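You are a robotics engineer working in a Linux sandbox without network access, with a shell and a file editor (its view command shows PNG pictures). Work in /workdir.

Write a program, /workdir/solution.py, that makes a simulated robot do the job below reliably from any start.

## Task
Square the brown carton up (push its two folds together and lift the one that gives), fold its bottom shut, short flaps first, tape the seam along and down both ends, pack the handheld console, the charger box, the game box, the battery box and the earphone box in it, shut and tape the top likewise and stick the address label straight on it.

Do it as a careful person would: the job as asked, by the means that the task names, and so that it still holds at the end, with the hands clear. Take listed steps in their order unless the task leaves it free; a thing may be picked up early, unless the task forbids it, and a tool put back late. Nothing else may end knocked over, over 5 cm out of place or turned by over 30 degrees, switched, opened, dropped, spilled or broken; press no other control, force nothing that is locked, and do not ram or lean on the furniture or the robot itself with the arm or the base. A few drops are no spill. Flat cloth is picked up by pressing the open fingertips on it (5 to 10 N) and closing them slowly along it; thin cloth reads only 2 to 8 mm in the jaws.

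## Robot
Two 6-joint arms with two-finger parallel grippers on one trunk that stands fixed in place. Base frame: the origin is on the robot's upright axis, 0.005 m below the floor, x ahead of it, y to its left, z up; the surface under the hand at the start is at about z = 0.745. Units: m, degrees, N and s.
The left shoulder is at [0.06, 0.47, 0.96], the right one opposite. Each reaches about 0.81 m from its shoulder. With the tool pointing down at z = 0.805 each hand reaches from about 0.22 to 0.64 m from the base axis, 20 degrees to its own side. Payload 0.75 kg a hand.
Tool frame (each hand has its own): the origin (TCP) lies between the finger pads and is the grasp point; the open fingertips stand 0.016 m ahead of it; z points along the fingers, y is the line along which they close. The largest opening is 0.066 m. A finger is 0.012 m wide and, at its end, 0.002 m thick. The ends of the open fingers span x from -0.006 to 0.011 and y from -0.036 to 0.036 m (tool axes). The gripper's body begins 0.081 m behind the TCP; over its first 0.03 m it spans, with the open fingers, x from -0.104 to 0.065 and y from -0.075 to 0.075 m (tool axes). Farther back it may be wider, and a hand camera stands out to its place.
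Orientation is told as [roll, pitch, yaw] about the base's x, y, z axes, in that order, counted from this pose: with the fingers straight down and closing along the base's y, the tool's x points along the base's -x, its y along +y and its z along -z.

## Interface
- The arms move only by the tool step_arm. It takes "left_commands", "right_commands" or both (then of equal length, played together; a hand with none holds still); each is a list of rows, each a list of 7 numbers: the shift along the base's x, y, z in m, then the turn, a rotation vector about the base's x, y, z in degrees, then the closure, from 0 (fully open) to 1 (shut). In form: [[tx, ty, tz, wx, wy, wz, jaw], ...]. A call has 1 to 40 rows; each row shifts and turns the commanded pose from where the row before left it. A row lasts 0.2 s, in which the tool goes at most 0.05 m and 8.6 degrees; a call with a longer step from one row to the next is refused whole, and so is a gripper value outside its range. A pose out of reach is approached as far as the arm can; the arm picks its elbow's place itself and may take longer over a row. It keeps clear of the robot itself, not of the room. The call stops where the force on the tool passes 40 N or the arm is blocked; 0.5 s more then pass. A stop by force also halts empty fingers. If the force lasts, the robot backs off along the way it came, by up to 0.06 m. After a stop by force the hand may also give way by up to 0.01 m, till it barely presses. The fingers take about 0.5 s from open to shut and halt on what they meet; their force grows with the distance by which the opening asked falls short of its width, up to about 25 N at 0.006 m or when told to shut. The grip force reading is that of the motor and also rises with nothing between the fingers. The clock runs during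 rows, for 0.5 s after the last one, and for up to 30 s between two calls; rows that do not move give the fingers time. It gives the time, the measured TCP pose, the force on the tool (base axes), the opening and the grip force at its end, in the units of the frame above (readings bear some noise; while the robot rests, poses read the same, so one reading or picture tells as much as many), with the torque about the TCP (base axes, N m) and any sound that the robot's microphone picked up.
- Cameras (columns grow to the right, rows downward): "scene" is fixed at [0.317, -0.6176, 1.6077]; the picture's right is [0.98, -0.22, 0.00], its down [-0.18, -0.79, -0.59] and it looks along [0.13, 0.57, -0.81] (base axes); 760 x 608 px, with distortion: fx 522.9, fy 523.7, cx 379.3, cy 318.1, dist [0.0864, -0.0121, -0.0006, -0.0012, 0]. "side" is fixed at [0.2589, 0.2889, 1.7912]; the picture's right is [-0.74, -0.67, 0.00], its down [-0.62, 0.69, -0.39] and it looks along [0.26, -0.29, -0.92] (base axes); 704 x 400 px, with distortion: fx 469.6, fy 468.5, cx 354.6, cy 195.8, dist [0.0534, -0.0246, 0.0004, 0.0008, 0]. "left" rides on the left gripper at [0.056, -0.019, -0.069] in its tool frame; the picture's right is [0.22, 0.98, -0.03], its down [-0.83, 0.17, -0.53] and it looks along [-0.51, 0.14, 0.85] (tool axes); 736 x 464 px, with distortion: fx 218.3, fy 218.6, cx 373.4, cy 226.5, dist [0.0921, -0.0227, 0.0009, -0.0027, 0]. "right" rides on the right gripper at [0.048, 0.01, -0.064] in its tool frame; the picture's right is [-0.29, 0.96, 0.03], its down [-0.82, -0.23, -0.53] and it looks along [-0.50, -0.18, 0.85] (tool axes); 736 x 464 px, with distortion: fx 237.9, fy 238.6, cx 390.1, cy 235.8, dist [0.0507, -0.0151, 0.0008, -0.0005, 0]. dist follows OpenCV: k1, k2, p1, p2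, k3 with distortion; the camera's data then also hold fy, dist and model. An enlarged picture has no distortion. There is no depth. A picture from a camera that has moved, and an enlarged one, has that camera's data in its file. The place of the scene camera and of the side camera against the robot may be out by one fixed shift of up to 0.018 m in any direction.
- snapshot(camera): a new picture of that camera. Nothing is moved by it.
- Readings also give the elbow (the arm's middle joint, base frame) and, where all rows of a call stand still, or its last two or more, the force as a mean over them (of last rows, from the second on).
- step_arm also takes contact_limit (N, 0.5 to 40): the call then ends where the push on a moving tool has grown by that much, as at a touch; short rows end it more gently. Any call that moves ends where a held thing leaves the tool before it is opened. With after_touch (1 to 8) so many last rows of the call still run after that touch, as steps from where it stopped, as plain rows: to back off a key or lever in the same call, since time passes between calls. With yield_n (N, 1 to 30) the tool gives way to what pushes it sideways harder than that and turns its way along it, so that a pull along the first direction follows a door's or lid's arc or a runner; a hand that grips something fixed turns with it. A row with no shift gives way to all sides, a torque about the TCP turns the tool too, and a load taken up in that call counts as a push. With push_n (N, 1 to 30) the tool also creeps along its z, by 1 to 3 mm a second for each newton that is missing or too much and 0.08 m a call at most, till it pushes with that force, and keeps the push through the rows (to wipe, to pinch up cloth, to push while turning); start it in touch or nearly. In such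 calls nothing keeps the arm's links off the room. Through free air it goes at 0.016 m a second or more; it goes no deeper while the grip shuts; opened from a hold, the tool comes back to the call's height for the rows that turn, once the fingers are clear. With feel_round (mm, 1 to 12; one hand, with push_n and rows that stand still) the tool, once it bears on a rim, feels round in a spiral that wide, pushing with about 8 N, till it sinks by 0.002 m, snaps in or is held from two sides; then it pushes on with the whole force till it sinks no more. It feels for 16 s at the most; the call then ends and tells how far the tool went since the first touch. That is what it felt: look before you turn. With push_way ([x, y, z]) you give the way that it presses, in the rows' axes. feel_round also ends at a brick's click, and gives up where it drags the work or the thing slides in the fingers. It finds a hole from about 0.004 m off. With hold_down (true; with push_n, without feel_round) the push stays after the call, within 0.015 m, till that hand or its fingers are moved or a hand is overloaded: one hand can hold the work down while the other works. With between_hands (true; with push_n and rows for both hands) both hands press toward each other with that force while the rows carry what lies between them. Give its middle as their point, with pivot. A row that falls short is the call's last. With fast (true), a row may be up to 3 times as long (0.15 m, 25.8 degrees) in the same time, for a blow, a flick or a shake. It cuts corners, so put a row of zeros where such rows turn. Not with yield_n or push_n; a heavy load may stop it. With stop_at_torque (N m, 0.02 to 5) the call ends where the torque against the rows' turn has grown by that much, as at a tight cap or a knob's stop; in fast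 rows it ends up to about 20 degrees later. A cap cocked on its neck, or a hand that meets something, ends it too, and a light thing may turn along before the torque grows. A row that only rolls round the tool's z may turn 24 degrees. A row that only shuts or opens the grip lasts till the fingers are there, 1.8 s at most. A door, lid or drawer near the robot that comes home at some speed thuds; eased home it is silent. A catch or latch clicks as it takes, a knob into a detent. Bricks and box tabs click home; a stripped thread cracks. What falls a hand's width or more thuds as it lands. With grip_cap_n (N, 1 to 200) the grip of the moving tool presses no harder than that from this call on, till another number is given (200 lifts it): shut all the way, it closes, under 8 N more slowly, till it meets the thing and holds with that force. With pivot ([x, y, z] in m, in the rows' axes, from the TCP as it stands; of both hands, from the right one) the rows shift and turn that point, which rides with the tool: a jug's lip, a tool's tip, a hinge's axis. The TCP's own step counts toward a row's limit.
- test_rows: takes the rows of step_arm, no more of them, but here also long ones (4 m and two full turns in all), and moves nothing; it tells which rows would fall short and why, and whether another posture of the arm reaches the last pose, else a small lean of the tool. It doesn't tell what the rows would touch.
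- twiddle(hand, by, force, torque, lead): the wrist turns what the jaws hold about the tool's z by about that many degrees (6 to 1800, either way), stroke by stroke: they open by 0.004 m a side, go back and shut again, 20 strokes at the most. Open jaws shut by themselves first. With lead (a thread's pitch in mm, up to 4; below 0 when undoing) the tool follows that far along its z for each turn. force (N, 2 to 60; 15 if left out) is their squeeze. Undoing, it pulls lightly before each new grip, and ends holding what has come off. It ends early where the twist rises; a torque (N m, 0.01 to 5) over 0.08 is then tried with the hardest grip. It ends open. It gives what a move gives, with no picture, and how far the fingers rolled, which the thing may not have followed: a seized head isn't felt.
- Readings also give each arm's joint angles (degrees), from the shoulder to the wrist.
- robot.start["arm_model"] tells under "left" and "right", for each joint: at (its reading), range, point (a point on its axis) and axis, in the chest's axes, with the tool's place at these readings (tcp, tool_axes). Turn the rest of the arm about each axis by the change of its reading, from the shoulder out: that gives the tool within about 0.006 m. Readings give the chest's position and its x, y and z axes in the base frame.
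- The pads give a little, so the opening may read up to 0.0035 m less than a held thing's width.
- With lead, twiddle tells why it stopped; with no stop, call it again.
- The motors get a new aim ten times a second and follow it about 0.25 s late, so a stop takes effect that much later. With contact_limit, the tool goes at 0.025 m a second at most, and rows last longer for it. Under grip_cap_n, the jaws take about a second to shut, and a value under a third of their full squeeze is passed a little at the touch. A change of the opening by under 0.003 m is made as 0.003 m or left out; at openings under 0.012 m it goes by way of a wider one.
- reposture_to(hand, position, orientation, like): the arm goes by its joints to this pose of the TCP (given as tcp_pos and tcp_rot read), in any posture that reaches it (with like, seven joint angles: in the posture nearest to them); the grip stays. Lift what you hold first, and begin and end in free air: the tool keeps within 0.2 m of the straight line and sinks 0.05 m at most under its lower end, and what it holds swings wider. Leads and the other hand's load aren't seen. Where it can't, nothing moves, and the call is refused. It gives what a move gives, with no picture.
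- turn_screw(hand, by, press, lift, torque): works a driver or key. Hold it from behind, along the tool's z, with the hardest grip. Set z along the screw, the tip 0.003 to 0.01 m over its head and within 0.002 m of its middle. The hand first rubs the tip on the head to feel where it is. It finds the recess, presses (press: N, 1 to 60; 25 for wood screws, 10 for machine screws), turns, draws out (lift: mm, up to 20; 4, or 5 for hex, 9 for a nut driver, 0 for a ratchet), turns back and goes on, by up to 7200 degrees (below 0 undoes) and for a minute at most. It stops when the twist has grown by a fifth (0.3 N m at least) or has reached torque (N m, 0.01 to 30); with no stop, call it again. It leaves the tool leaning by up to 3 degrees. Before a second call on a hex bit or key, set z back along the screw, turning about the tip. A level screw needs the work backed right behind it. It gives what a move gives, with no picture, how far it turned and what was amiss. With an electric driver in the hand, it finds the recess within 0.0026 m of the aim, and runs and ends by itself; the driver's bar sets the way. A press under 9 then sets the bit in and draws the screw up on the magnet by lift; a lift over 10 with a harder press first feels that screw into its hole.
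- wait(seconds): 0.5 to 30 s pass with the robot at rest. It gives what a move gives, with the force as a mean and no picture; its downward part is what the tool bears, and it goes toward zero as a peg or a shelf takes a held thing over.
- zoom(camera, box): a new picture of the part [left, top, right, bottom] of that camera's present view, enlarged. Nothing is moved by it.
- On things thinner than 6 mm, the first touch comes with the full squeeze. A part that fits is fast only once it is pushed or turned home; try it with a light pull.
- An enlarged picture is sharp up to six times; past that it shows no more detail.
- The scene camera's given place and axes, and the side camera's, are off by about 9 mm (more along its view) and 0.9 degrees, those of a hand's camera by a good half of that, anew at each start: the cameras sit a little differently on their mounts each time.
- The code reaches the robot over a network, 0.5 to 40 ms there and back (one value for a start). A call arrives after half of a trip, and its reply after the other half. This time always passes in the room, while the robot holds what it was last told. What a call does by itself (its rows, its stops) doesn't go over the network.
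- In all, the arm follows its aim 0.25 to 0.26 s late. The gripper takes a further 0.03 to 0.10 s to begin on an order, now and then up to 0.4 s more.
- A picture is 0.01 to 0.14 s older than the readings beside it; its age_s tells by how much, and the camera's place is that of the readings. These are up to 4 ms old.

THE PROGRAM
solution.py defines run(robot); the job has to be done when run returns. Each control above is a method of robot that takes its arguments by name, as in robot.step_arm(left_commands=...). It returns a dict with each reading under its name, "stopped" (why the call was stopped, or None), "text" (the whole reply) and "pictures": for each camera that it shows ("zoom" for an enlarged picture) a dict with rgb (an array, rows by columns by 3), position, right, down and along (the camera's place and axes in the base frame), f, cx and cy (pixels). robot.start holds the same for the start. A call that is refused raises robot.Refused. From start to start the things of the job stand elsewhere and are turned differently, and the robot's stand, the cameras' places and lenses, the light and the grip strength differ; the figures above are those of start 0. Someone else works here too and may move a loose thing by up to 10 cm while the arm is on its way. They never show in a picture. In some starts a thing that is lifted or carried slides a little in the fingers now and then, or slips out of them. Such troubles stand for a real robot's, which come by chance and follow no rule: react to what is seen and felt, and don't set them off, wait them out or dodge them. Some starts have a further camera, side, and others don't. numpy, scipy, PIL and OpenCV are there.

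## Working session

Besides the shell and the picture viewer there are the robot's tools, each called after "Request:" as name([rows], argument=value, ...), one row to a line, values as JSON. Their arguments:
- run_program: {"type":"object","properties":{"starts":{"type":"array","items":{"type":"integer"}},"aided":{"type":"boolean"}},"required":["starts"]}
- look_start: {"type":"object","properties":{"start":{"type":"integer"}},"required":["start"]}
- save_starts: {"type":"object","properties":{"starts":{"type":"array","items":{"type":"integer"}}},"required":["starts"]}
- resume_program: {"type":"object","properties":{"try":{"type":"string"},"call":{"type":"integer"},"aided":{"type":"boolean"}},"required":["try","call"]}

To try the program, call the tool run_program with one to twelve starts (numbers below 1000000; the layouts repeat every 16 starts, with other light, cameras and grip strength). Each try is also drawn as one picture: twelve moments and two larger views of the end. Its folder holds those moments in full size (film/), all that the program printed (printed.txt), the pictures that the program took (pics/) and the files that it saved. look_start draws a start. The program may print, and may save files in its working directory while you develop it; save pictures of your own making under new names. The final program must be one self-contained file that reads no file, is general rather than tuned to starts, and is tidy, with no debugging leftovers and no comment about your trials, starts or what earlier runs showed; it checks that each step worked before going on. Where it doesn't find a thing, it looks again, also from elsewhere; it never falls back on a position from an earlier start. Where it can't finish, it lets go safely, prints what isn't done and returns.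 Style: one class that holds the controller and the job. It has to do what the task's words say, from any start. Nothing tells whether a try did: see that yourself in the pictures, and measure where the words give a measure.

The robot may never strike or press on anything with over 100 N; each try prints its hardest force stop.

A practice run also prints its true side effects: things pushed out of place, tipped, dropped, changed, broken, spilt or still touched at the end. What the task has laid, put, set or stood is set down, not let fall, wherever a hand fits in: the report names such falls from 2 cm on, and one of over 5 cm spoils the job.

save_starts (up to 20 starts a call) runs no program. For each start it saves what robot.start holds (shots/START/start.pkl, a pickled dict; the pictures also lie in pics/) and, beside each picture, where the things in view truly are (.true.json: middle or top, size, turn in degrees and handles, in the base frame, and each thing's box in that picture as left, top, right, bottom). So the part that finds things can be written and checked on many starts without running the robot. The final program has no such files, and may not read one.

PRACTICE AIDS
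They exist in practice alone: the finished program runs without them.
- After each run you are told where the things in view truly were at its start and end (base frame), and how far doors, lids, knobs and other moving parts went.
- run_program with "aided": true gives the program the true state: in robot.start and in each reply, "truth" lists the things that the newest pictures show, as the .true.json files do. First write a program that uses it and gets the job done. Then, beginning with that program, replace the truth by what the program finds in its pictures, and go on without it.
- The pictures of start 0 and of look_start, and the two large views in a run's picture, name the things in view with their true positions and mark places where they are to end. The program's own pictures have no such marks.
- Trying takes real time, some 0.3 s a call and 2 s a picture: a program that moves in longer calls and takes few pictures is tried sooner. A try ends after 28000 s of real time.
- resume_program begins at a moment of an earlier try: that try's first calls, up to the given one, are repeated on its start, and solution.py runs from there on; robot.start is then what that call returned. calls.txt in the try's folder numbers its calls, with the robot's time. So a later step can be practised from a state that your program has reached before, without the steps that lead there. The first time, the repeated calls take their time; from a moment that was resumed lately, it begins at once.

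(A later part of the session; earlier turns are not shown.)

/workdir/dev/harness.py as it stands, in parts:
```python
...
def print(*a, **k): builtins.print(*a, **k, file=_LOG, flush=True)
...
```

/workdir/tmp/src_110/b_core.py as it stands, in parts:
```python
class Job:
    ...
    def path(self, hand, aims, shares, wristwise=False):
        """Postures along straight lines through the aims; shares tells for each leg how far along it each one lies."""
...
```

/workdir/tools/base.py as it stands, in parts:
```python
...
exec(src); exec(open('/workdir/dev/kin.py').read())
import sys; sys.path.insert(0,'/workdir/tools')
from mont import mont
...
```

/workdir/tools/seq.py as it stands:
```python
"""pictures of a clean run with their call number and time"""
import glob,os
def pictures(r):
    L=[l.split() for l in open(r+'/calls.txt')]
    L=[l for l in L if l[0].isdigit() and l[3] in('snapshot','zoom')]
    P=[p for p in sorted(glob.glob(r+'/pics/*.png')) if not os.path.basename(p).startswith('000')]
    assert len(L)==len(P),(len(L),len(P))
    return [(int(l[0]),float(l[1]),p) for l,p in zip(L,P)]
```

View /workdir/tmp/v.png

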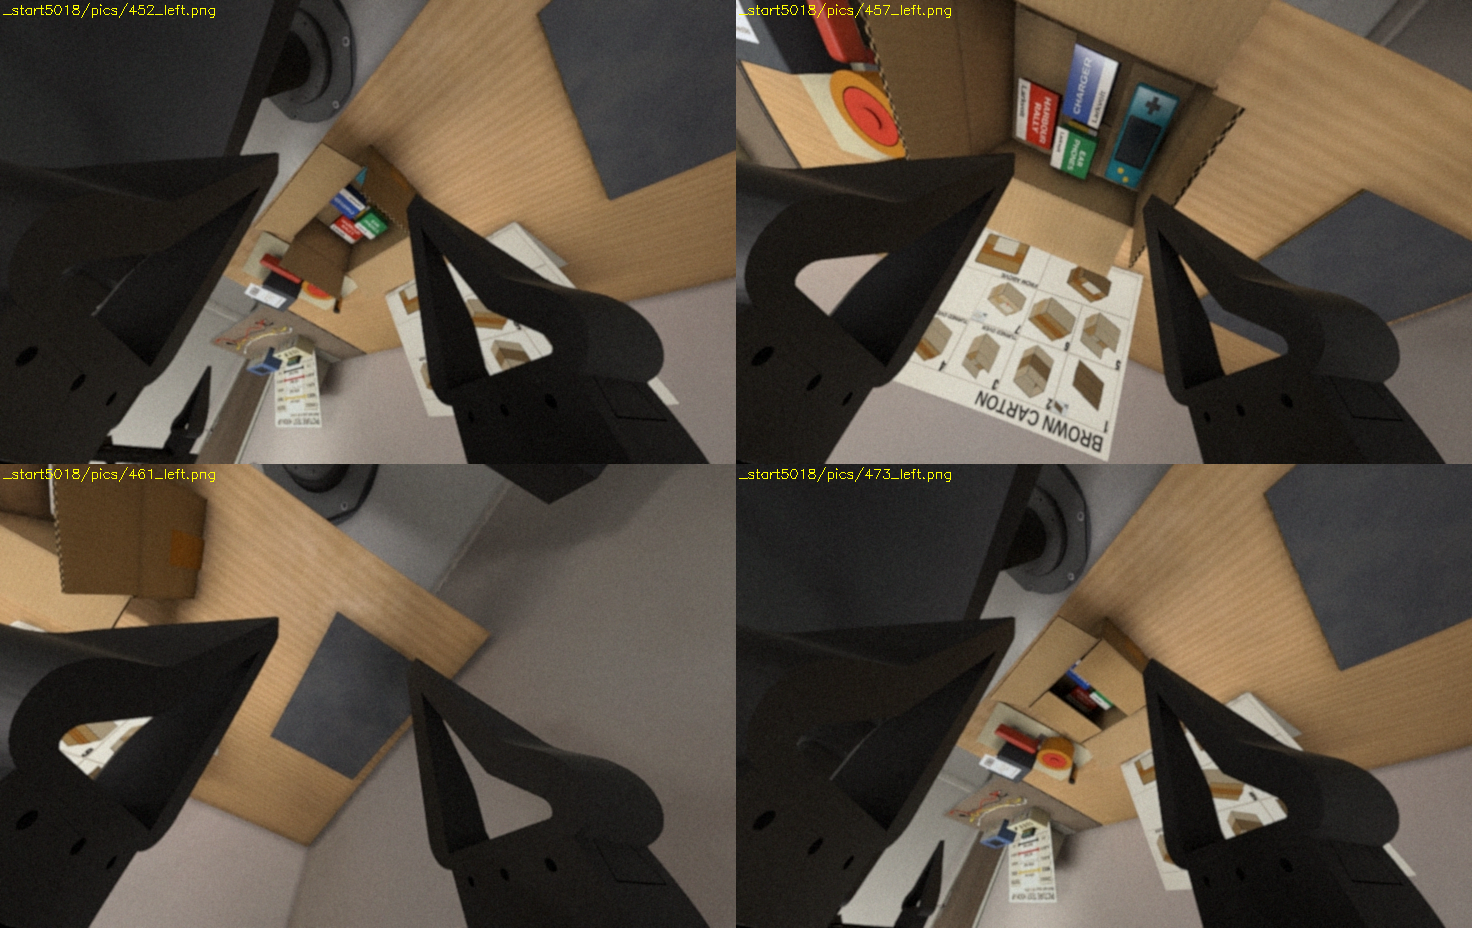

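```bash
cd /workdir && cat > tools/tapes.py <<'E'
"""montage of the tape checks of clean runs: tapes.py out runs..."""
import sys,os; sys.path.insert(0,'/workdir/tools')
from seq import *
import cv2,numpy as np
rows=[]
for r in sys.argv[2:]:
    P=pictures(r); row=[]
    for i in range(len(P)-2):
        if 'left' in P[i][2] and 'right' in P[i+1][2] and P[i+1][0]==P[i][0]+1 and P[i+2][0]!=P[i][0]+2 and P[i][1]>200:
            row+= [P[i],P[i+1]]
    print(r,[f"{t:.0f}" for c,t,p in row[::2]])
    if len(row)>4:
        pairs=[row[i:i+2] for i in range(0,len(row),2)]
        gaps=np.diff([p[0][1] for p in pairs]); k=int(np.argmax(gaps)); row=pairs[k]+pairs[-1]
    ims=[]
    for c,t,p in row:
        im=cv2.imread(p)[0:330,120:620].copy(); cv2.putText(im,f"{r[-4:]} {t:.0f}s",(4,16),0,0.55,(0,255,255),1); ims.append(im)
    while len(ims)<4: ims.append(np.zeros((330,500,3),np.uint8))
    rows.append(np.hstack(ims))
cv2.imwrite(sys.argv[1],np.vstack(rows))
E
python3 tools/tapes.py tmp/v.png runs/112_*; python3 tools/tapes.py tmp/v1.png runs/113_*
```

```text
runs/112_start5008 ['374', '856']
runs/112_start5009 ['359', '874']
runs/112_start5010 ['382', '864']
runs/112_start5011 ['392', '871']
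runs/112_start5012 ['362', '849']
runs/112_start5013 ['379', '830']
runs/113_start5014 ['365', '820']
runs/113_start5015 ['392', '887']
runs/113_start5016 ['359', '831']
runs/113_start5017 ['360', '799']
runs/113_start5018 ['389', '881']
runs/113_start5019 ['392', '868']
```

View /workdir/tmp/v.png

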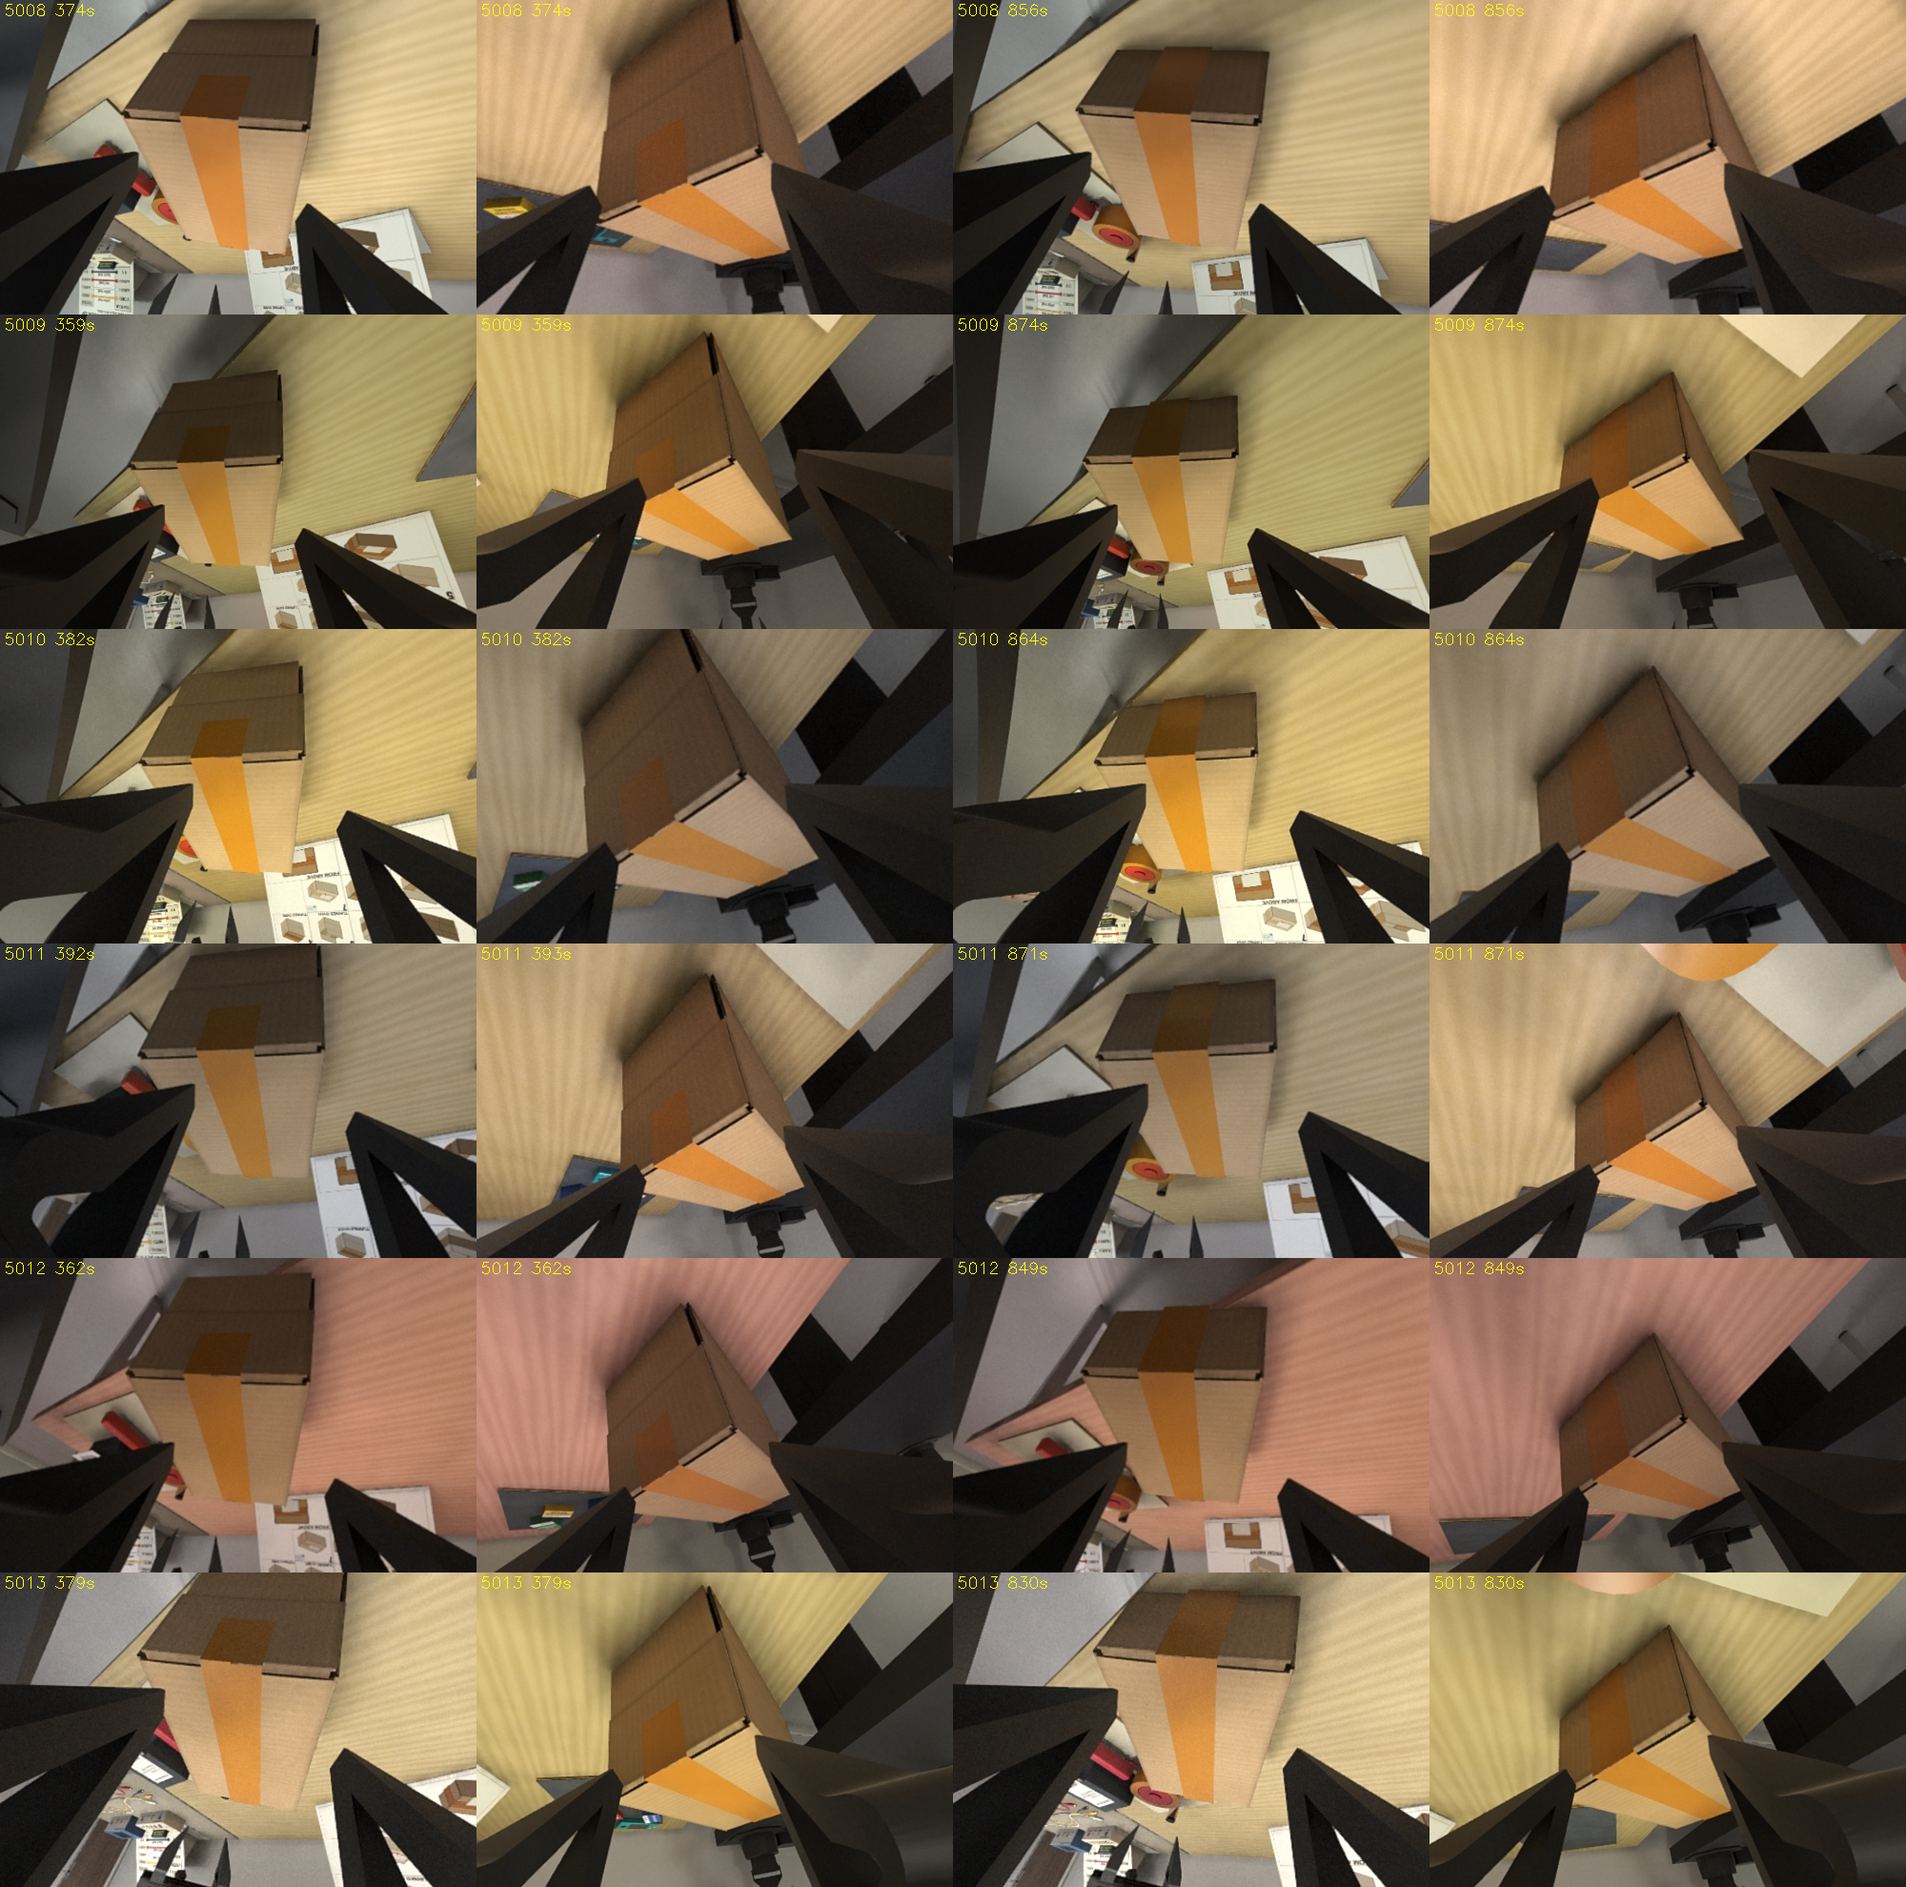

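View /workdir/tmp/v1.png

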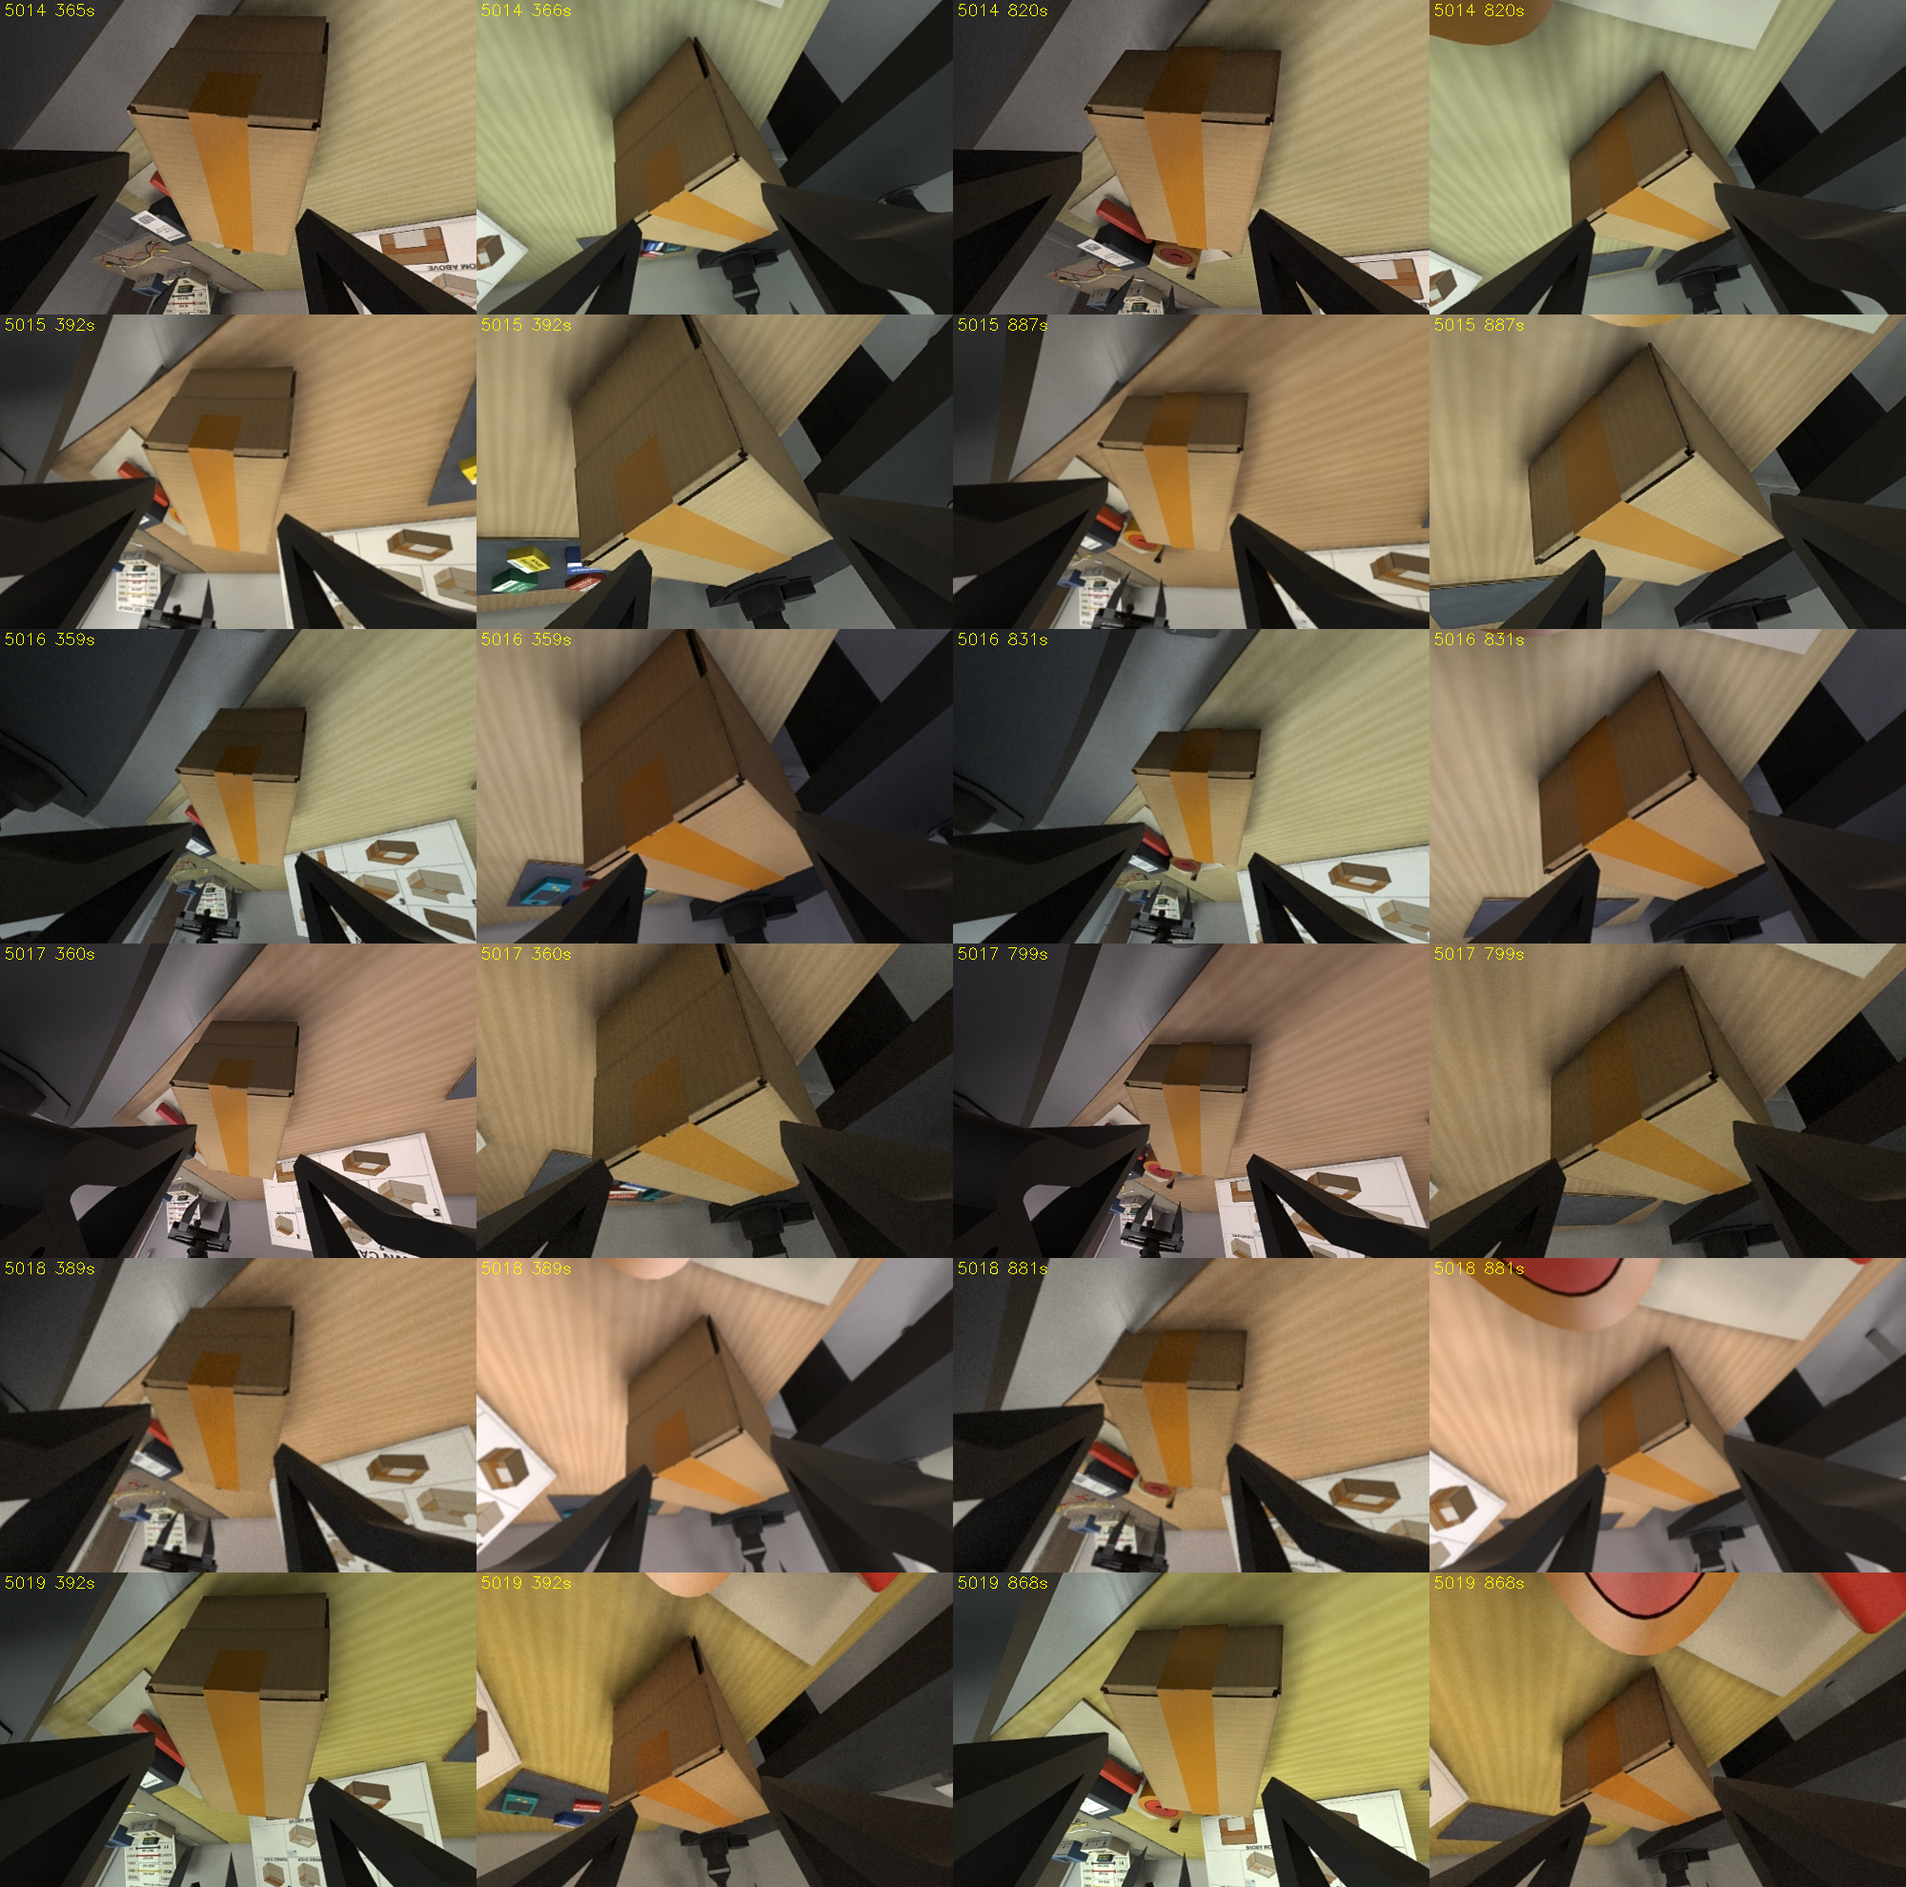

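Request:
run_program(starts=[5020,5021,5022,5023,70004,81237])

```text
start 5020: the program ran to its end; ended at 946 s after 532 calls; force stops 0; side effects: none; picture: runs/114_start5020/film.png
truly, at the start (base frame, m): brown carton middle [0.41, 0.163, 0.746], turned -71.0 degrees; handheld console middle [0.452, 0.543, 0.762], turned -89.0 degrees; brown carton inside top [0.368, 0.148, 0.822], turned -71.0 degrees; charger box middle [0.362, 0.587, 0.768], turned -131.0 degrees; game box middle [0.354, 0.485, 0.76], turned 161.0 degrees; battery box middle [0.258, 0.606, 0.761], turned -165.0 degrees; earphone box middle [0.245, 0.485, 0.764], turned 23.0 degrees; address label middle [0.408, -0.341, 0.827], turned -72.0 degrees; brown carton back bottom flap middle [0.376, -0.008, 0.755], turned to 0.0 degrees (shut 90.0, open 0.0); brown carton right bottom flap middle [0.391, -0.04, 0.748], turned to -0.0 degrees (shut 90.0, open 0.0); brown carton back wall middle [0.46, 0.021, 0.755], turned to 178.0 degrees (shut 90.0, open 0.0); brown carton right wall middle [0.471, -0.012, 0.748], turned to 2.0 degrees (shut 90.0, open 0.0); brown carton front bottom flap middle [0.326, 0.133, 0.746], turned to 0.0 degrees (shut 90.0, open 0.0); brown carton left bottom flap middle [0.318, 0.168, 0.752], turned to 0.0 degrees (shut 90.0, open 0.0); black job board middle [0.349, 0.531, 0.748], turned 93.0 degrees; brown carton left wall middle [0.399, 0.196, 0.752], turned to 2.0 degrees (shut 90.0, open 0.0)
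truly, at the end (base frame, m): brown carton middle [0.511, 0.035, 0.796], turned -68.0 degrees; handheld console middle [0.415, 0.067, 0.761], turned 22.0 degrees; brown carton inside top [0.44, 0.006, 0.752], turned -68.0 degrees; charger box middle [0.41, -0.008, 0.764], turned 22.0 degrees; game box middle [0.489, -0.053, 0.76], turned -160.0 degrees; battery box middle [0.476, 0.018, 0.757], turned -158.0 degrees; earphone box middle [0.476, 0.023, 0.779], turned 22.0 degrees; address label middle [0.415, -0.007, 0.849], turned -158.0 degrees; brown carton left top flap middle [0.413, 0.074, 0.843], turned to 90.0 degrees (shut 90.0, open 0.0); brown carton left wall middle [0.398, 0.109, 0.796], turned to 89.4 degrees (shut 90.0, open 0.0); brown carton back top flap middle [0.405, -0.01, 0.847], turned to 90.3 degrees (shut 90.0, open 0.0); brown carton front top flap middle [0.476, 0.021, 0.847], turned to 90.2 degrees (shut 90.0, open 0.0); brown carton back wall middle [0.37, -0.024, 0.796], turned to 90.6 degrees (shut 90.0, open 0.0); brown carton left bottom flap middle [0.413, 0.074, 0.749], turned to 89.7 degrees (shut 90.0, open 0.0); brown carton right top flap middle [0.468, -0.063, 0.843], turned to 90.0 degrees (shut 90.0, open 0.0); brown carton back bottom flap middle [0.405, -0.01, 0.746], turned to 90.0 degrees (shut 90.0, open 0.0)
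truly, parts that move: brown carton back bottom flap turns from 90 (shut) to 0 (open) degrees: 0 at the start, -2.8 to 90.3 on the way, 90 at the end; brown carton right bottom flap turns from 90 (shut) to 0 (open) degrees: -0 at the start, -0 to 140.6 on the way, 89.7 at the end; brown carton back wall turns from 90 (shut) to 0 (open) degrees: 178 at the start, 45 to 178 on the way, 90.6 at the end; brown carton right wall turns from 90 (shut) to 0 (open) degrees: 2 at the start, 2 to 135 on the way, 89.4 at the end; brown carton front bottom flap turns from 90 (shut) to 0 (open) degrees: 0 at the start, 0 to 90.3 on the way, 90 at the end; brown carton left bottom flap turns from 90 (shut) to 0 (open) degrees: 0 at the start, 0 to 141.5 on the way, 89.7 at the end; brown carton left wall turns from 90 (shut) to 0 (open) degrees: 2 at the start, 2 to 90 on the way, 89.4 at the end; brown carton left top flap turns from 90 (shut) to 0 (open) degrees: 0 at the start, 0 to 141.5 on the way, 90 at the end
The carton is packed, taped and labelled.

start 5021: the program ran to its end; ended at 953 s after 540 calls; force stops 0; side effects: handheld console was let fall 2 cm into its place; picture: runs/114_start5021/film.png
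truly, at the start (base frame, m): brown carton middle [0.473, 0.128, 0.744], turned -93.0 degrees; handheld console middle [0.734, 0.376, 0.761], turned 48.0 degrees; brown carton inside top [0.428, 0.131, 0.821], turned -93.0 degrees; charger box middle [0.692, 0.458, 0.768], turned -12.0 degrees; game box middle [0.622, 0.372, 0.76], turned -76.0 degrees; battery box middle [0.576, 0.541, 0.761], turned -99.0 degrees; earphone box middle [0.549, 0.428, 0.764], turned -52.0 degrees; address label middle [0.422, -0.364, 0.826], turned -88.0 degrees; brown carton back bottom flap middle [0.376, -0.017, 0.754], turned to 0.0 degrees (shut 90.0, open 0.0); brown carton back wall middle [0.465, -0.021, 0.754], turned to 178.0 degrees (shut 90.0, open 0.0); brown carton front bottom flap middle [0.384, 0.133, 0.744], turned to 0.0 degrees (shut 90.0, open 0.0); brown carton left bottom flap middle [0.39, 0.168, 0.751], turned to 0.0 degrees (shut 90.0, open 0.0); brown carton back top flap middle [0.554, -0.026, 0.754], turned to 0.0 degrees (shut 90.0, open 0.0); brown carton left wall middle [0.474, 0.163, 0.751], turned to 2.0 degrees (shut 90.0, open 0.0); red tape gun middle [0.477, -0.244, 0.78], turned 2.0 degrees; brown carton front top flap middle [0.561, 0.124, 0.744], turned to 0.0 degrees (shut 90.0, open 0.0)
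truly, at the end (base frame, m): brown carton middle [0.52, 0.039, 0.795], turned -68.0 degrees; handheld console middle [0.425, 0.078, 0.76], turned 23.0 degrees; brown carton inside top [0.449, 0.01, 0.75], turned -68.0 degrees; charger box middle [0.419, -0.002, 0.763], turned 21.0 degrees; game box middle [0.494, -0.044, 0.759], turned 21.0 degrees; battery box middle [0.488, 0.025, 0.756], turned 22.0 degrees; earphone box middle [0.486, 0.024, 0.78], turned -67.0 degrees; address label middle [0.425, 0.001, 0.848], turned -158.0 degrees; brown carton left top flap middle [0.422, 0.078, 0.842], turned to 89.9 degrees (shut 90.0, open 0.0); brown carton left wall middle [0.407, 0.113, 0.795], turned to 89.5 degrees (shut 90.0, open 0.0); brown carton back top flap middle [0.413, -0.005, 0.846], turned to 90.3 degrees (shut 90.0, open 0.0); brown carton front top flap middle [0.484, 0.024, 0.846], turned to 90.2 degrees (shut 90.0, open 0.0); brown carton left bottom flap middle [0.422, 0.078, 0.748], turned to 89.7 degrees (shut 90.0, open 0.0); brown carton back wall middle [0.378, -0.02, 0.795], turned to 90.5 degrees (shut 90.0, open 0.0); brown carton right top flap middle [0.476, -0.059, 0.842], turned to 89.9 degrees (shut 90.0, open 0.0); brown carton back bottom flap middle [0.413, -0.005, 0.744], turned to 90.0 degrees (shut 90.0, open 0.0)
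truly, parts that move: brown carton back bottom flap turns from 90 (shut) to 0 (open) degrees: 0 at the start, -2.5 to 90.3 on the way, 90 at the end; brown carton back wall turns from 90 (shut) to 0 (open) degrees: 178 at the start, 45 to 178 on the way, 90.5 at the end; brown carton front bottom flap turns from 90 (shut) to 0 (open) degrees: 0 at the start, 0 to 90.3 on the way, 90 at the end; brown carton left bottom flap turns from 90 (shut) to 0 (open) degrees: 0 at the start, 0 to 141.3 on the way, 89.7 at the end; brown carton back top flap turns from 90 (shut) to 0 (open) degrees: 0 at the start, -102.4 to 90.3 on the way, 90.3 at the end; brown carton left wall turns from 90 (shut) to 0 (open) degrees: 2 at the start, 2 to 90.5 on the way, 89.5 at the end; brown carton front top flap turns from 90 (shut) to 0 (open) degrees: 0 at the start, -108.5 to 90.3 on the way, 90.2 at the end; brown carton left top flap turns from 90 (shut) to 0 (open) degrees: 0 at the start, -0.1 to 141.3 on the way, 89.9 at the end
The carton is packed, taped and labelled.

start 5022: the program ran to its end; ended at 1017 s after 589 calls; force stops 0; side effects: game box was let fall 2 cm into its place; picture: runs/114_start5022/film.png
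truly, at the start (base frame, m): brown carton middle [0.462, 0.116, 0.737], turned -96.0 degrees; handheld console middle [0.514, 0.419, 0.753], turned -110.0 degrees; brown carton inside top [0.418, 0.121, 0.814], turned -96.0 degrees; charger box middle [0.588, 0.404, 0.762], turned 67.0 degrees; game box middle [0.607, 0.512, 0.753], turned 5.0 degrees; battery box middle [0.705, 0.376, 0.754], turned 57.0 degrees; earphone box middle [0.705, 0.504, 0.758], turned 64.0 degrees; address label middle [0.341, -0.365, 0.819], turned -101.0 degrees; brown carton back bottom flap middle [0.358, -0.023, 0.746], turned to 0.0 degrees (shut 90.0, open 0.0); brown carton left bottom flap middle [0.382, 0.16, 0.744], turned to 0.0 degrees (shut 90.0, open 0.0); brown carton right bottom flap middle [0.358, -0.059, 0.74], turned to -0.0 degrees (shut 90.0, open 0.0); brown carton left wall middle [0.466, 0.151, 0.744], turned to 2.0 degrees (shut 90.0, open 0.0); brown carton back wall middle [0.446, -0.033, 0.746], turned to 178.0 degrees (shut 90.0, open 0.0); brown carton front bottom flap middle [0.374, 0.126, 0.737], turned to 0.0 degrees (shut 90.0, open 0.0); brown carton right wall middle [0.442, -0.068, 0.74], turned to 2.0 degrees (shut 90.0, open 0.0); black job board middle [0.619, 0.452, 0.739], turned -95.0 degrees
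truly, at the end (base frame, m): brown carton middle [0.509, 0.039, 0.788], turned -67.0 degrees; handheld console middle [0.411, 0.072, 0.753], turned -158.0 degrees; brown carton inside top [0.439, 0.009, 0.743], turned -67.0 degrees; charger box middle [0.407, 0.002, 0.757], turned 28.0 degrees; game box middle [0.489, -0.053, 0.752], turned 20.0 degrees; battery box middle [0.474, 0.024, 0.75], turned 24.0 degrees; earphone box middle [0.475, 0.025, 0.775], turned -157.0 degrees; address label middle [0.413, -0.004, 0.84], turned -156.0 degrees; brown carton left top flap middle [0.41, 0.076, 0.835], turned to 90.0 degrees (shut 90.0, open 0.0); brown carton left wall middle [0.395, 0.111, 0.788], turned to 89.5 degrees (shut 90.0, open 0.0); brown carton back top flap middle [0.404, -0.008, 0.838], turned to 90.3 degrees (shut 90.0, open 0.0); brown carton front top flap middle [0.474, 0.024, 0.838], turned to 90.2 degrees (shut 90.0, open 0.0); brown carton back wall middle [0.369, -0.023, 0.788], turned to 90.5 degrees (shut 90.0, open 0.0); brown carton left bottom flap middle [0.41, 0.076, 0.741], turned to 89.7 degrees (shut 90.0, open 0.0); brown carton right top flap middle [0.468, -0.06, 0.835], turned to 90.0 degrees (shut 90.0, open 0.0); brown carton back bottom flap middle [0.404, -0.008, 0.737], turned to 90.0 degrees (shut 90.0, open 0.0)
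truly, parts that move: brown carton back bottom flap turns from 90 (shut) to 0 (open) degrees: 0 at the start, -2.7 to 90.3 on the way, 90 at the end; brown carton left bottom flap turns from 90 (shut) to 0 (open) degrees: 0 at the start, 0 to 141 on the way, 89.7 at the end; brown carton right bottom flap turns from 90 (shut) to 0 (open) degrees: -0 at the start, -0 to 140.4 on the way, 89.7 at the end; brown carton left wall turns from 90 (shut) to 0 (open) degrees: 2 at the start, 2 to 90.4 on the way, 89.5 at the end; brown carton back wall turns from 90 (shut) to 0 (open) degrees: 178 at the start, 45 to 178 on the way, 90.5 at the end; brown carton front bottom flap turns from 90 (shut) to 0 (open) degrees: 0 at the start, 0 to 90.3 on the way, 90 at the end; brown carton right wall turns from 90 (shut) to 0 (open) degrees: 2 at the start, 2 to 135 on the way, 89.5 at the end; brown carton left top flap turns from 90 (shut) to 0 (open) degrees: 0 at the start, 0 to 141.5 on the way, 90 at the end
The carton is packed, taped and labelled.

start 5023: the program ran to its end; ended at 938 s after 541 calls; force stops 0; side effects: none; picture: runs/114_start5023/film.png
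truly, at the start (base frame, m): brown carton middle [0.497, 0.157, 0.744], turned -90.0 degrees; handheld console middle [0.388, 0.399, 0.76], turned 83.0 degrees; brown carton inside top [0.453, 0.157, 0.821], turned -90.0 degrees; charger box middle [0.508, 0.376, 0.767], turned -102.0 degrees; game box middle [0.46, 0.48, 0.759], turned 156.0 degrees; battery box middle [0.622, 0.388, 0.76], turned 178.0 degrees; earphone box middle [0.575, 0.475, 0.763], turned -55.0 degrees; address label middle [0.415, -0.35, 0.826], turned -85.0 degrees; brown carton back bottom flap middle [0.408, 0.007, 0.753], turned to 0.0 degrees (shut 90.0, open 0.0); brown carton back wall middle [0.496, 0.007, 0.753], turned to 178.0 degrees (shut 90.0, open 0.0); brown carton front bottom flap middle [0.408, 0.157, 0.744], turned to 0.0 degrees (shut 90.0, open 0.0); brown carton left bottom flap middle [0.412, 0.192, 0.751], turned to 0.0 degrees (shut 90.0, open 0.0); red tape gun middle [0.463, -0.227, 0.779], turned 5.0 degrees; brown carton back top flap middle [0.585, 0.006, 0.753], turned to 0.0 degrees (shut 90.0, open 0.0); brown carton left wall middle [0.497, 0.192, 0.751], turned to 2.0 degrees (shut 90.0, open 0.0); black job board middle [0.505, 0.437, 0.746], turned -73.0 degrees
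truly, at the end (base frame, m): brown carton middle [0.509, 0.046, 0.795], turned -68.0 degrees; handheld console middle [0.409, 0.081, 0.759], turned 21.0 degrees; brown carton inside top [0.438, 0.017, 0.75], turned -68.0 degrees; charger box middle [0.407, 0.002, 0.762], turned -158.0 degrees; game box middle [0.483, -0.043, 0.758], turned -159.0 degrees; battery box middle [0.472, 0.03, 0.755], turned -158.0 degrees; earphone box middle [0.472, 0.035, 0.777], turned -69.0 degrees; address label middle [0.413, 0.009, 0.847], turned -157.0 degrees; brown carton left top flap middle [0.411, 0.085, 0.842], turned to 90.0 degrees (shut 90.0, open 0.0); brown carton left wall middle [0.396, 0.12, 0.795], turned to 89.3 degrees (shut 90.0, open 0.0); brown carton back top flap middle [0.403, 0.001, 0.845], turned to 90.3 degrees (shut 90.0, open 0.0); brown carton front top flap middle [0.474, 0.032, 0.845], turned to 90.2 degrees (shut 90.0, open 0.0); brown carton left bottom flap middle [0.411, 0.085, 0.748], turned to 89.7 degrees (shut 90.0, open 0.0); brown carton back wall middle [0.367, -0.013, 0.795], turned to 90.7 degrees (shut 90.0, open 0.0); brown carton right top flap middle [0.466, -0.052, 0.842], turned to 90.0 degrees (shut 90.0, open 0.0); brown carton back bottom flap middle [0.403, 0.001, 0.744], turned to 90.0 degrees (shut 90.0, open 0.0)
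truly, parts that move: brown carton back bottom flap turns from 90 (shut) to 0 (open) degrees: 0 at the start, -2.3 to 90.3 on the way, 90 at the end; brown carton back wall turns from 90 (shut) to 0 (open) degrees: 178 at the start, 45 to 178 on the way, 90.7 at the end; brown carton front bottom flap turns from 90 (shut) to 0 (open) degrees: 0 at the start, 0 to 90.3 on the way, 90 at the end; brown carton left bottom flap turns from 90 (shut) to 0 (open) degrees: 0 at the start, 0 to 141.1 on the way, 89.7 at the end; brown carton back top flap turns from 90 (shut) to 0 (open) degrees: 0 at the start, -108 to 90.3 on the way, 90.3 at the end; brown carton left wall turns from 90 (shut) to 0 (open) degrees: 2 at the start, 2 to 89.9 on the way, 89.3 at the end; brown carton left top flap turns from 90 (shut) to 0 (open) degrees: 0 at the start, 0 to 141.2 on the way, 90 at the end; brown carton right bottom flap turns from 90 (shut) to 0 (open) degrees: -0 at the start, -0 to 140.9 on the way, 89.8 at the end
The carton is packed, taped and labelled.

start 70004: the program ran to its end; ended at 969 s after 547 calls; force stops 0; side effects: none; picture: runs/114_start70004/film.png
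truly, at the start (base frame, m): handheld console middle [0.514, 0.368, 0.766], turned 40.0 degrees; brown carton inside top [0.451, 0.042, 0.827], turned -118.0 degrees; charger box middle [0.584, 0.288, 0.772], turned -168.0 degrees; game box middle [0.631, 0.424, 0.765], turned -134.0 degrees; battery box middle [0.688, 0.3, 0.766], turned 154.0 degrees; earphone box middle [0.73, 0.36, 0.769], turned 10.0 degrees; address label middle [0.354, -0.453, 0.831], turned -106.0 degrees; brown carton back bottom flap middle [0.341, -0.069, 0.759], turned to 0.0 degrees (shut 90.0, open 0.0); brown carton right bottom flap middle [0.327, -0.101, 0.753], turned to -0.0 degrees (shut 90.0, open 0.0); brown carton back wall middle [0.419, -0.111, 0.759], turned to 178.0 degrees (shut 90.0, open 0.0); brown carton right wall middle [0.402, -0.142, 0.753], turned to 2.0 degrees (shut 90.0, open 0.0); brown carton front bottom flap middle [0.412, 0.063, 0.75], turned to 0.0 degrees (shut 90.0, open 0.0); brown carton back top flap middle [0.497, -0.153, 0.759], turned to 0.0 degrees (shut 90.0, open 0.0); brown carton right top flap middle [0.477, -0.182, 0.753], turned to -0.0 degrees (shut 90.0, open 0.0); brown carton left bottom flap middle [0.432, 0.092, 0.756], turned to 0.0 degrees (shut 90.0, open 0.0); brown carton left wall middle [0.507, 0.052, 0.756], turned to 2.0 degrees (shut 90.0, open 0.0)
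truly, at the end (base frame, m): brown carton middle [0.509, 0.037, 0.801], turned -67.0 degrees; handheld console middle [0.413, 0.071, 0.765], turned 22.0 degrees; brown carton inside top [0.439, 0.008, 0.756], turned -67.0 degrees; charger box middle [0.409, -0.006, 0.768], turned -159.0 degrees; game box middle [0.487, -0.054, 0.764], turned 20.0 degrees; battery box middle [0.477, 0.021, 0.761], turned -158.0 degrees; earphone box middle [0.476, 0.019, 0.783], turned 22.0 degrees; address label middle [0.414, -0.002, 0.853], turned -158.0 degrees; brown carton left top flap middle [0.411, 0.075, 0.847], turned to 90.0 degrees (shut 90.0, open 0.0); brown carton left wall middle [0.396, 0.11, 0.801], turned to 89.2 degrees (shut 90.0, open 0.0); brown carton back top flap middle [0.404, -0.009, 0.851], turned to 90.3 degrees (shut 90.0, open 0.0); brown carton front top flap middle [0.474, 0.023, 0.851], turned to 90.2 degrees (shut 90.0, open 0.0); brown carton left bottom flap middle [0.411, 0.075, 0.754], turned to 89.7 degrees (shut 90.0, open 0.0); brown carton back wall middle [0.368, -0.024, 0.801], turned to 90.8 degrees (shut 90.0, open 0.0); brown carton right top flap middle [0.467, -0.061, 0.847], turned to 90.0 degrees (shut 90.0, open 0.0); brown carton back bottom flap middle [0.404, -0.009, 0.75], turned to 90.0 degrees (shut 90.0, open 0.0)
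truly, parts that move: brown carton back bottom flap turns from 90 (shut) to 0 (open) degrees: 0 at the start, -2.7 to 90.3 on the way, 90 at the end; brown carton right bottom flap turns from 90 (shut) to 0 (open) degrees: -0 at the start, -0 to 140.4 on the way, 89.7 at the end; brown carton back wall turns from 90 (shut) to 0 (open) degrees: 178 at the start, 45 to 178 on the way, 90.8 at the end; brown carton right wall turns from 90 (shut) to 0 (open) degrees: 2 at the start, 2 to 135 on the way, 89.2 at the end; brown carton front bottom flap turns from 90 (shut) to 0 (open) degrees: 0 at the start, -1.5 to 90.3 on the way, 90 at the end; brown carton back top flap turns from 90 (shut) to 0 (open) degrees: 0 at the start, -105.8 to 90.3 on the way, 90.3 at the end; brown carton right top flap turns from 90 (shut) to 0 (open) degrees: -0 at the start, -0 to 141.2 on the way, 90 at the end; brown carton left bottom flap turns from 90 (shut) to 0 (open) degrees: 0 at the start, 0 to 141.2 on the way, 89.7 at the end
The carton is packed, taped and labelled.

start 81237: the program ran to its end; ended at 965 s after 541 calls; force stops 0; side effects: none; picture: runs/114_start81237/film.png
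truly, at the start (base frame, m): brown carton middle [0.47, 0.054, 0.746], turned -92.0 degrees; handheld console middle [0.485, 0.475, 0.762], turned 163.0 degrees; brown carton inside top [0.425, 0.055, 0.823], turned -92.0 degrees; charger box middle [0.451, 0.376, 0.769], turned 103.0 degrees; game box middle [0.564, 0.378, 0.761], turned 110.0 degrees; battery box middle [0.482, 0.258, 0.762], turned -174.0 degrees; earphone box middle [0.587, 0.277, 0.765], turned -155.0 degrees; address label middle [0.418, -0.393, 0.828], turned -88.0 degrees; brown carton back bottom flap middle [0.377, -0.093, 0.755], turned to 0.0 degrees (shut 90.0, open 0.0); brown carton front bottom flap middle [0.381, 0.057, 0.746], turned to 0.0 degrees (shut 90.0, open 0.0); brown carton left bottom flap middle [0.386, 0.092, 0.753], turned to 0.0 degrees (shut 90.0, open 0.0); brown carton right bottom flap middle [0.379, -0.128, 0.749], turned to -0.0 degrees (shut 90.0, open 0.0); brown carton back wall middle [0.465, -0.096, 0.755], turned to 178.0 degrees (shut 90.0, open 0.0); brown carton left wall middle [0.471, 0.089, 0.753], turned to 2.0 degrees (shut 90.0, open 0.0); brown carton right wall middle [0.464, -0.131, 0.749], turned to 2.0 degrees (shut 90.0, open 0.0); black job board middle [0.542, 0.367, 0.748], turned -172.0 degrees
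truly, at the end (base frame, m): brown carton middle [0.515, 0.04, 0.797], turned -68.0 degrees; handheld console middle [0.42, 0.072, 0.762], turned -156.0 degrees; brown carton inside top [0.444, 0.01, 0.752], turned -68.0 degrees; charger box middle [0.417, -0.003, 0.764], turned -158.0 degrees; game box middle [0.494, -0.048, 0.76], turned -160.0 degrees; battery box middle [0.484, 0.025, 0.758], turned 22.0 degrees; earphone box middle [0.482, 0.024, 0.78], turned -158.0 degrees; address label middle [0.417, 0.0, 0.849], turned -156.0 degrees; brown carton left top flap middle [0.416, 0.078, 0.844], turned to 89.9 degrees (shut 90.0, open 0.0); brown carton left wall middle [0.401, 0.113, 0.797], turned to 89.5 degrees (shut 90.0, open 0.0); brown carton back top flap middle [0.409, -0.006, 0.847], turned to 90.2 degrees (shut 90.0, open 0.0); brown carton front top flap middle [0.48, 0.025, 0.847], turned to 90.2 degrees (shut 90.0, open 0.0); brown carton back wall middle [0.373, -0.02, 0.797], turned to 90.5 degrees (shut 90.0, open 0.0); brown carton left bottom flap middle [0.416, 0.078, 0.75], turned to 89.7 degrees (shut 90.0, open 0.0); brown carton right top flap middle [0.472, -0.058, 0.844], turned to 89.9 degrees (shut 90.0, open 0.0); brown carton back bottom flap middle [0.409, -0.006, 0.746], turned to 90.0 degrees (shut 90.0, open 0.0)
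truly, parts that move: brown carton back bottom flap turns from 90 (shut) to 0 (open) degrees: 0 at the start, -2.7 to 90.3 on the way, 90 at the end; brown carton front bottom flap turns from 90 (shut) to 0 (open) degrees: 0 at the start, -1.5 to 90.3 on the way, 90 at the end; brown carton left bottom flap turns from 90 (shut) to 0 (open) degrees: 0 at the start, 0 to 141.9 on the way, 89.7 at the end; brown carton right bottom flap turns from 90 (shut) to 0 (open) degrees: -0 at the start, -0 to 140.9 on the way, 89.8 at the end; brown carton back wall turns from 90 (shut) to 0 (open) degrees: 178 at the start, 45 to 178 on the way, 90.5 at the end; brown carton left wall turns from 90 (shut) to 0 (open) degrees: 2 at the start, 2 to 89.6 on the way, 89.5 at the end; brown carton right wall turns from 90 (shut) to 0 (open) degrees: 2 at the start, 2 to 135 on the way, 89.5 at the end; brown carton back top flap turns from 90 (shut) to 0 (open) degrees: 0 at the start, -103.7 to 90.3 on the way, 90.2 at the end
The carton is packed, taped and labelled.
```

```bash
cd /workdir; python3 tools/tapes.py tmp/v.png runs/114_*
```

```text
runs/114_start5020 ['362', '834']
runs/114_start5021 ['347', '834']
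runs/114_start5022 ['381', '902']
runs/114_start5023 ['358', '827']
runs/114_start70004 ['364', '852']
runs/114_start81237 ['363', '851']
```

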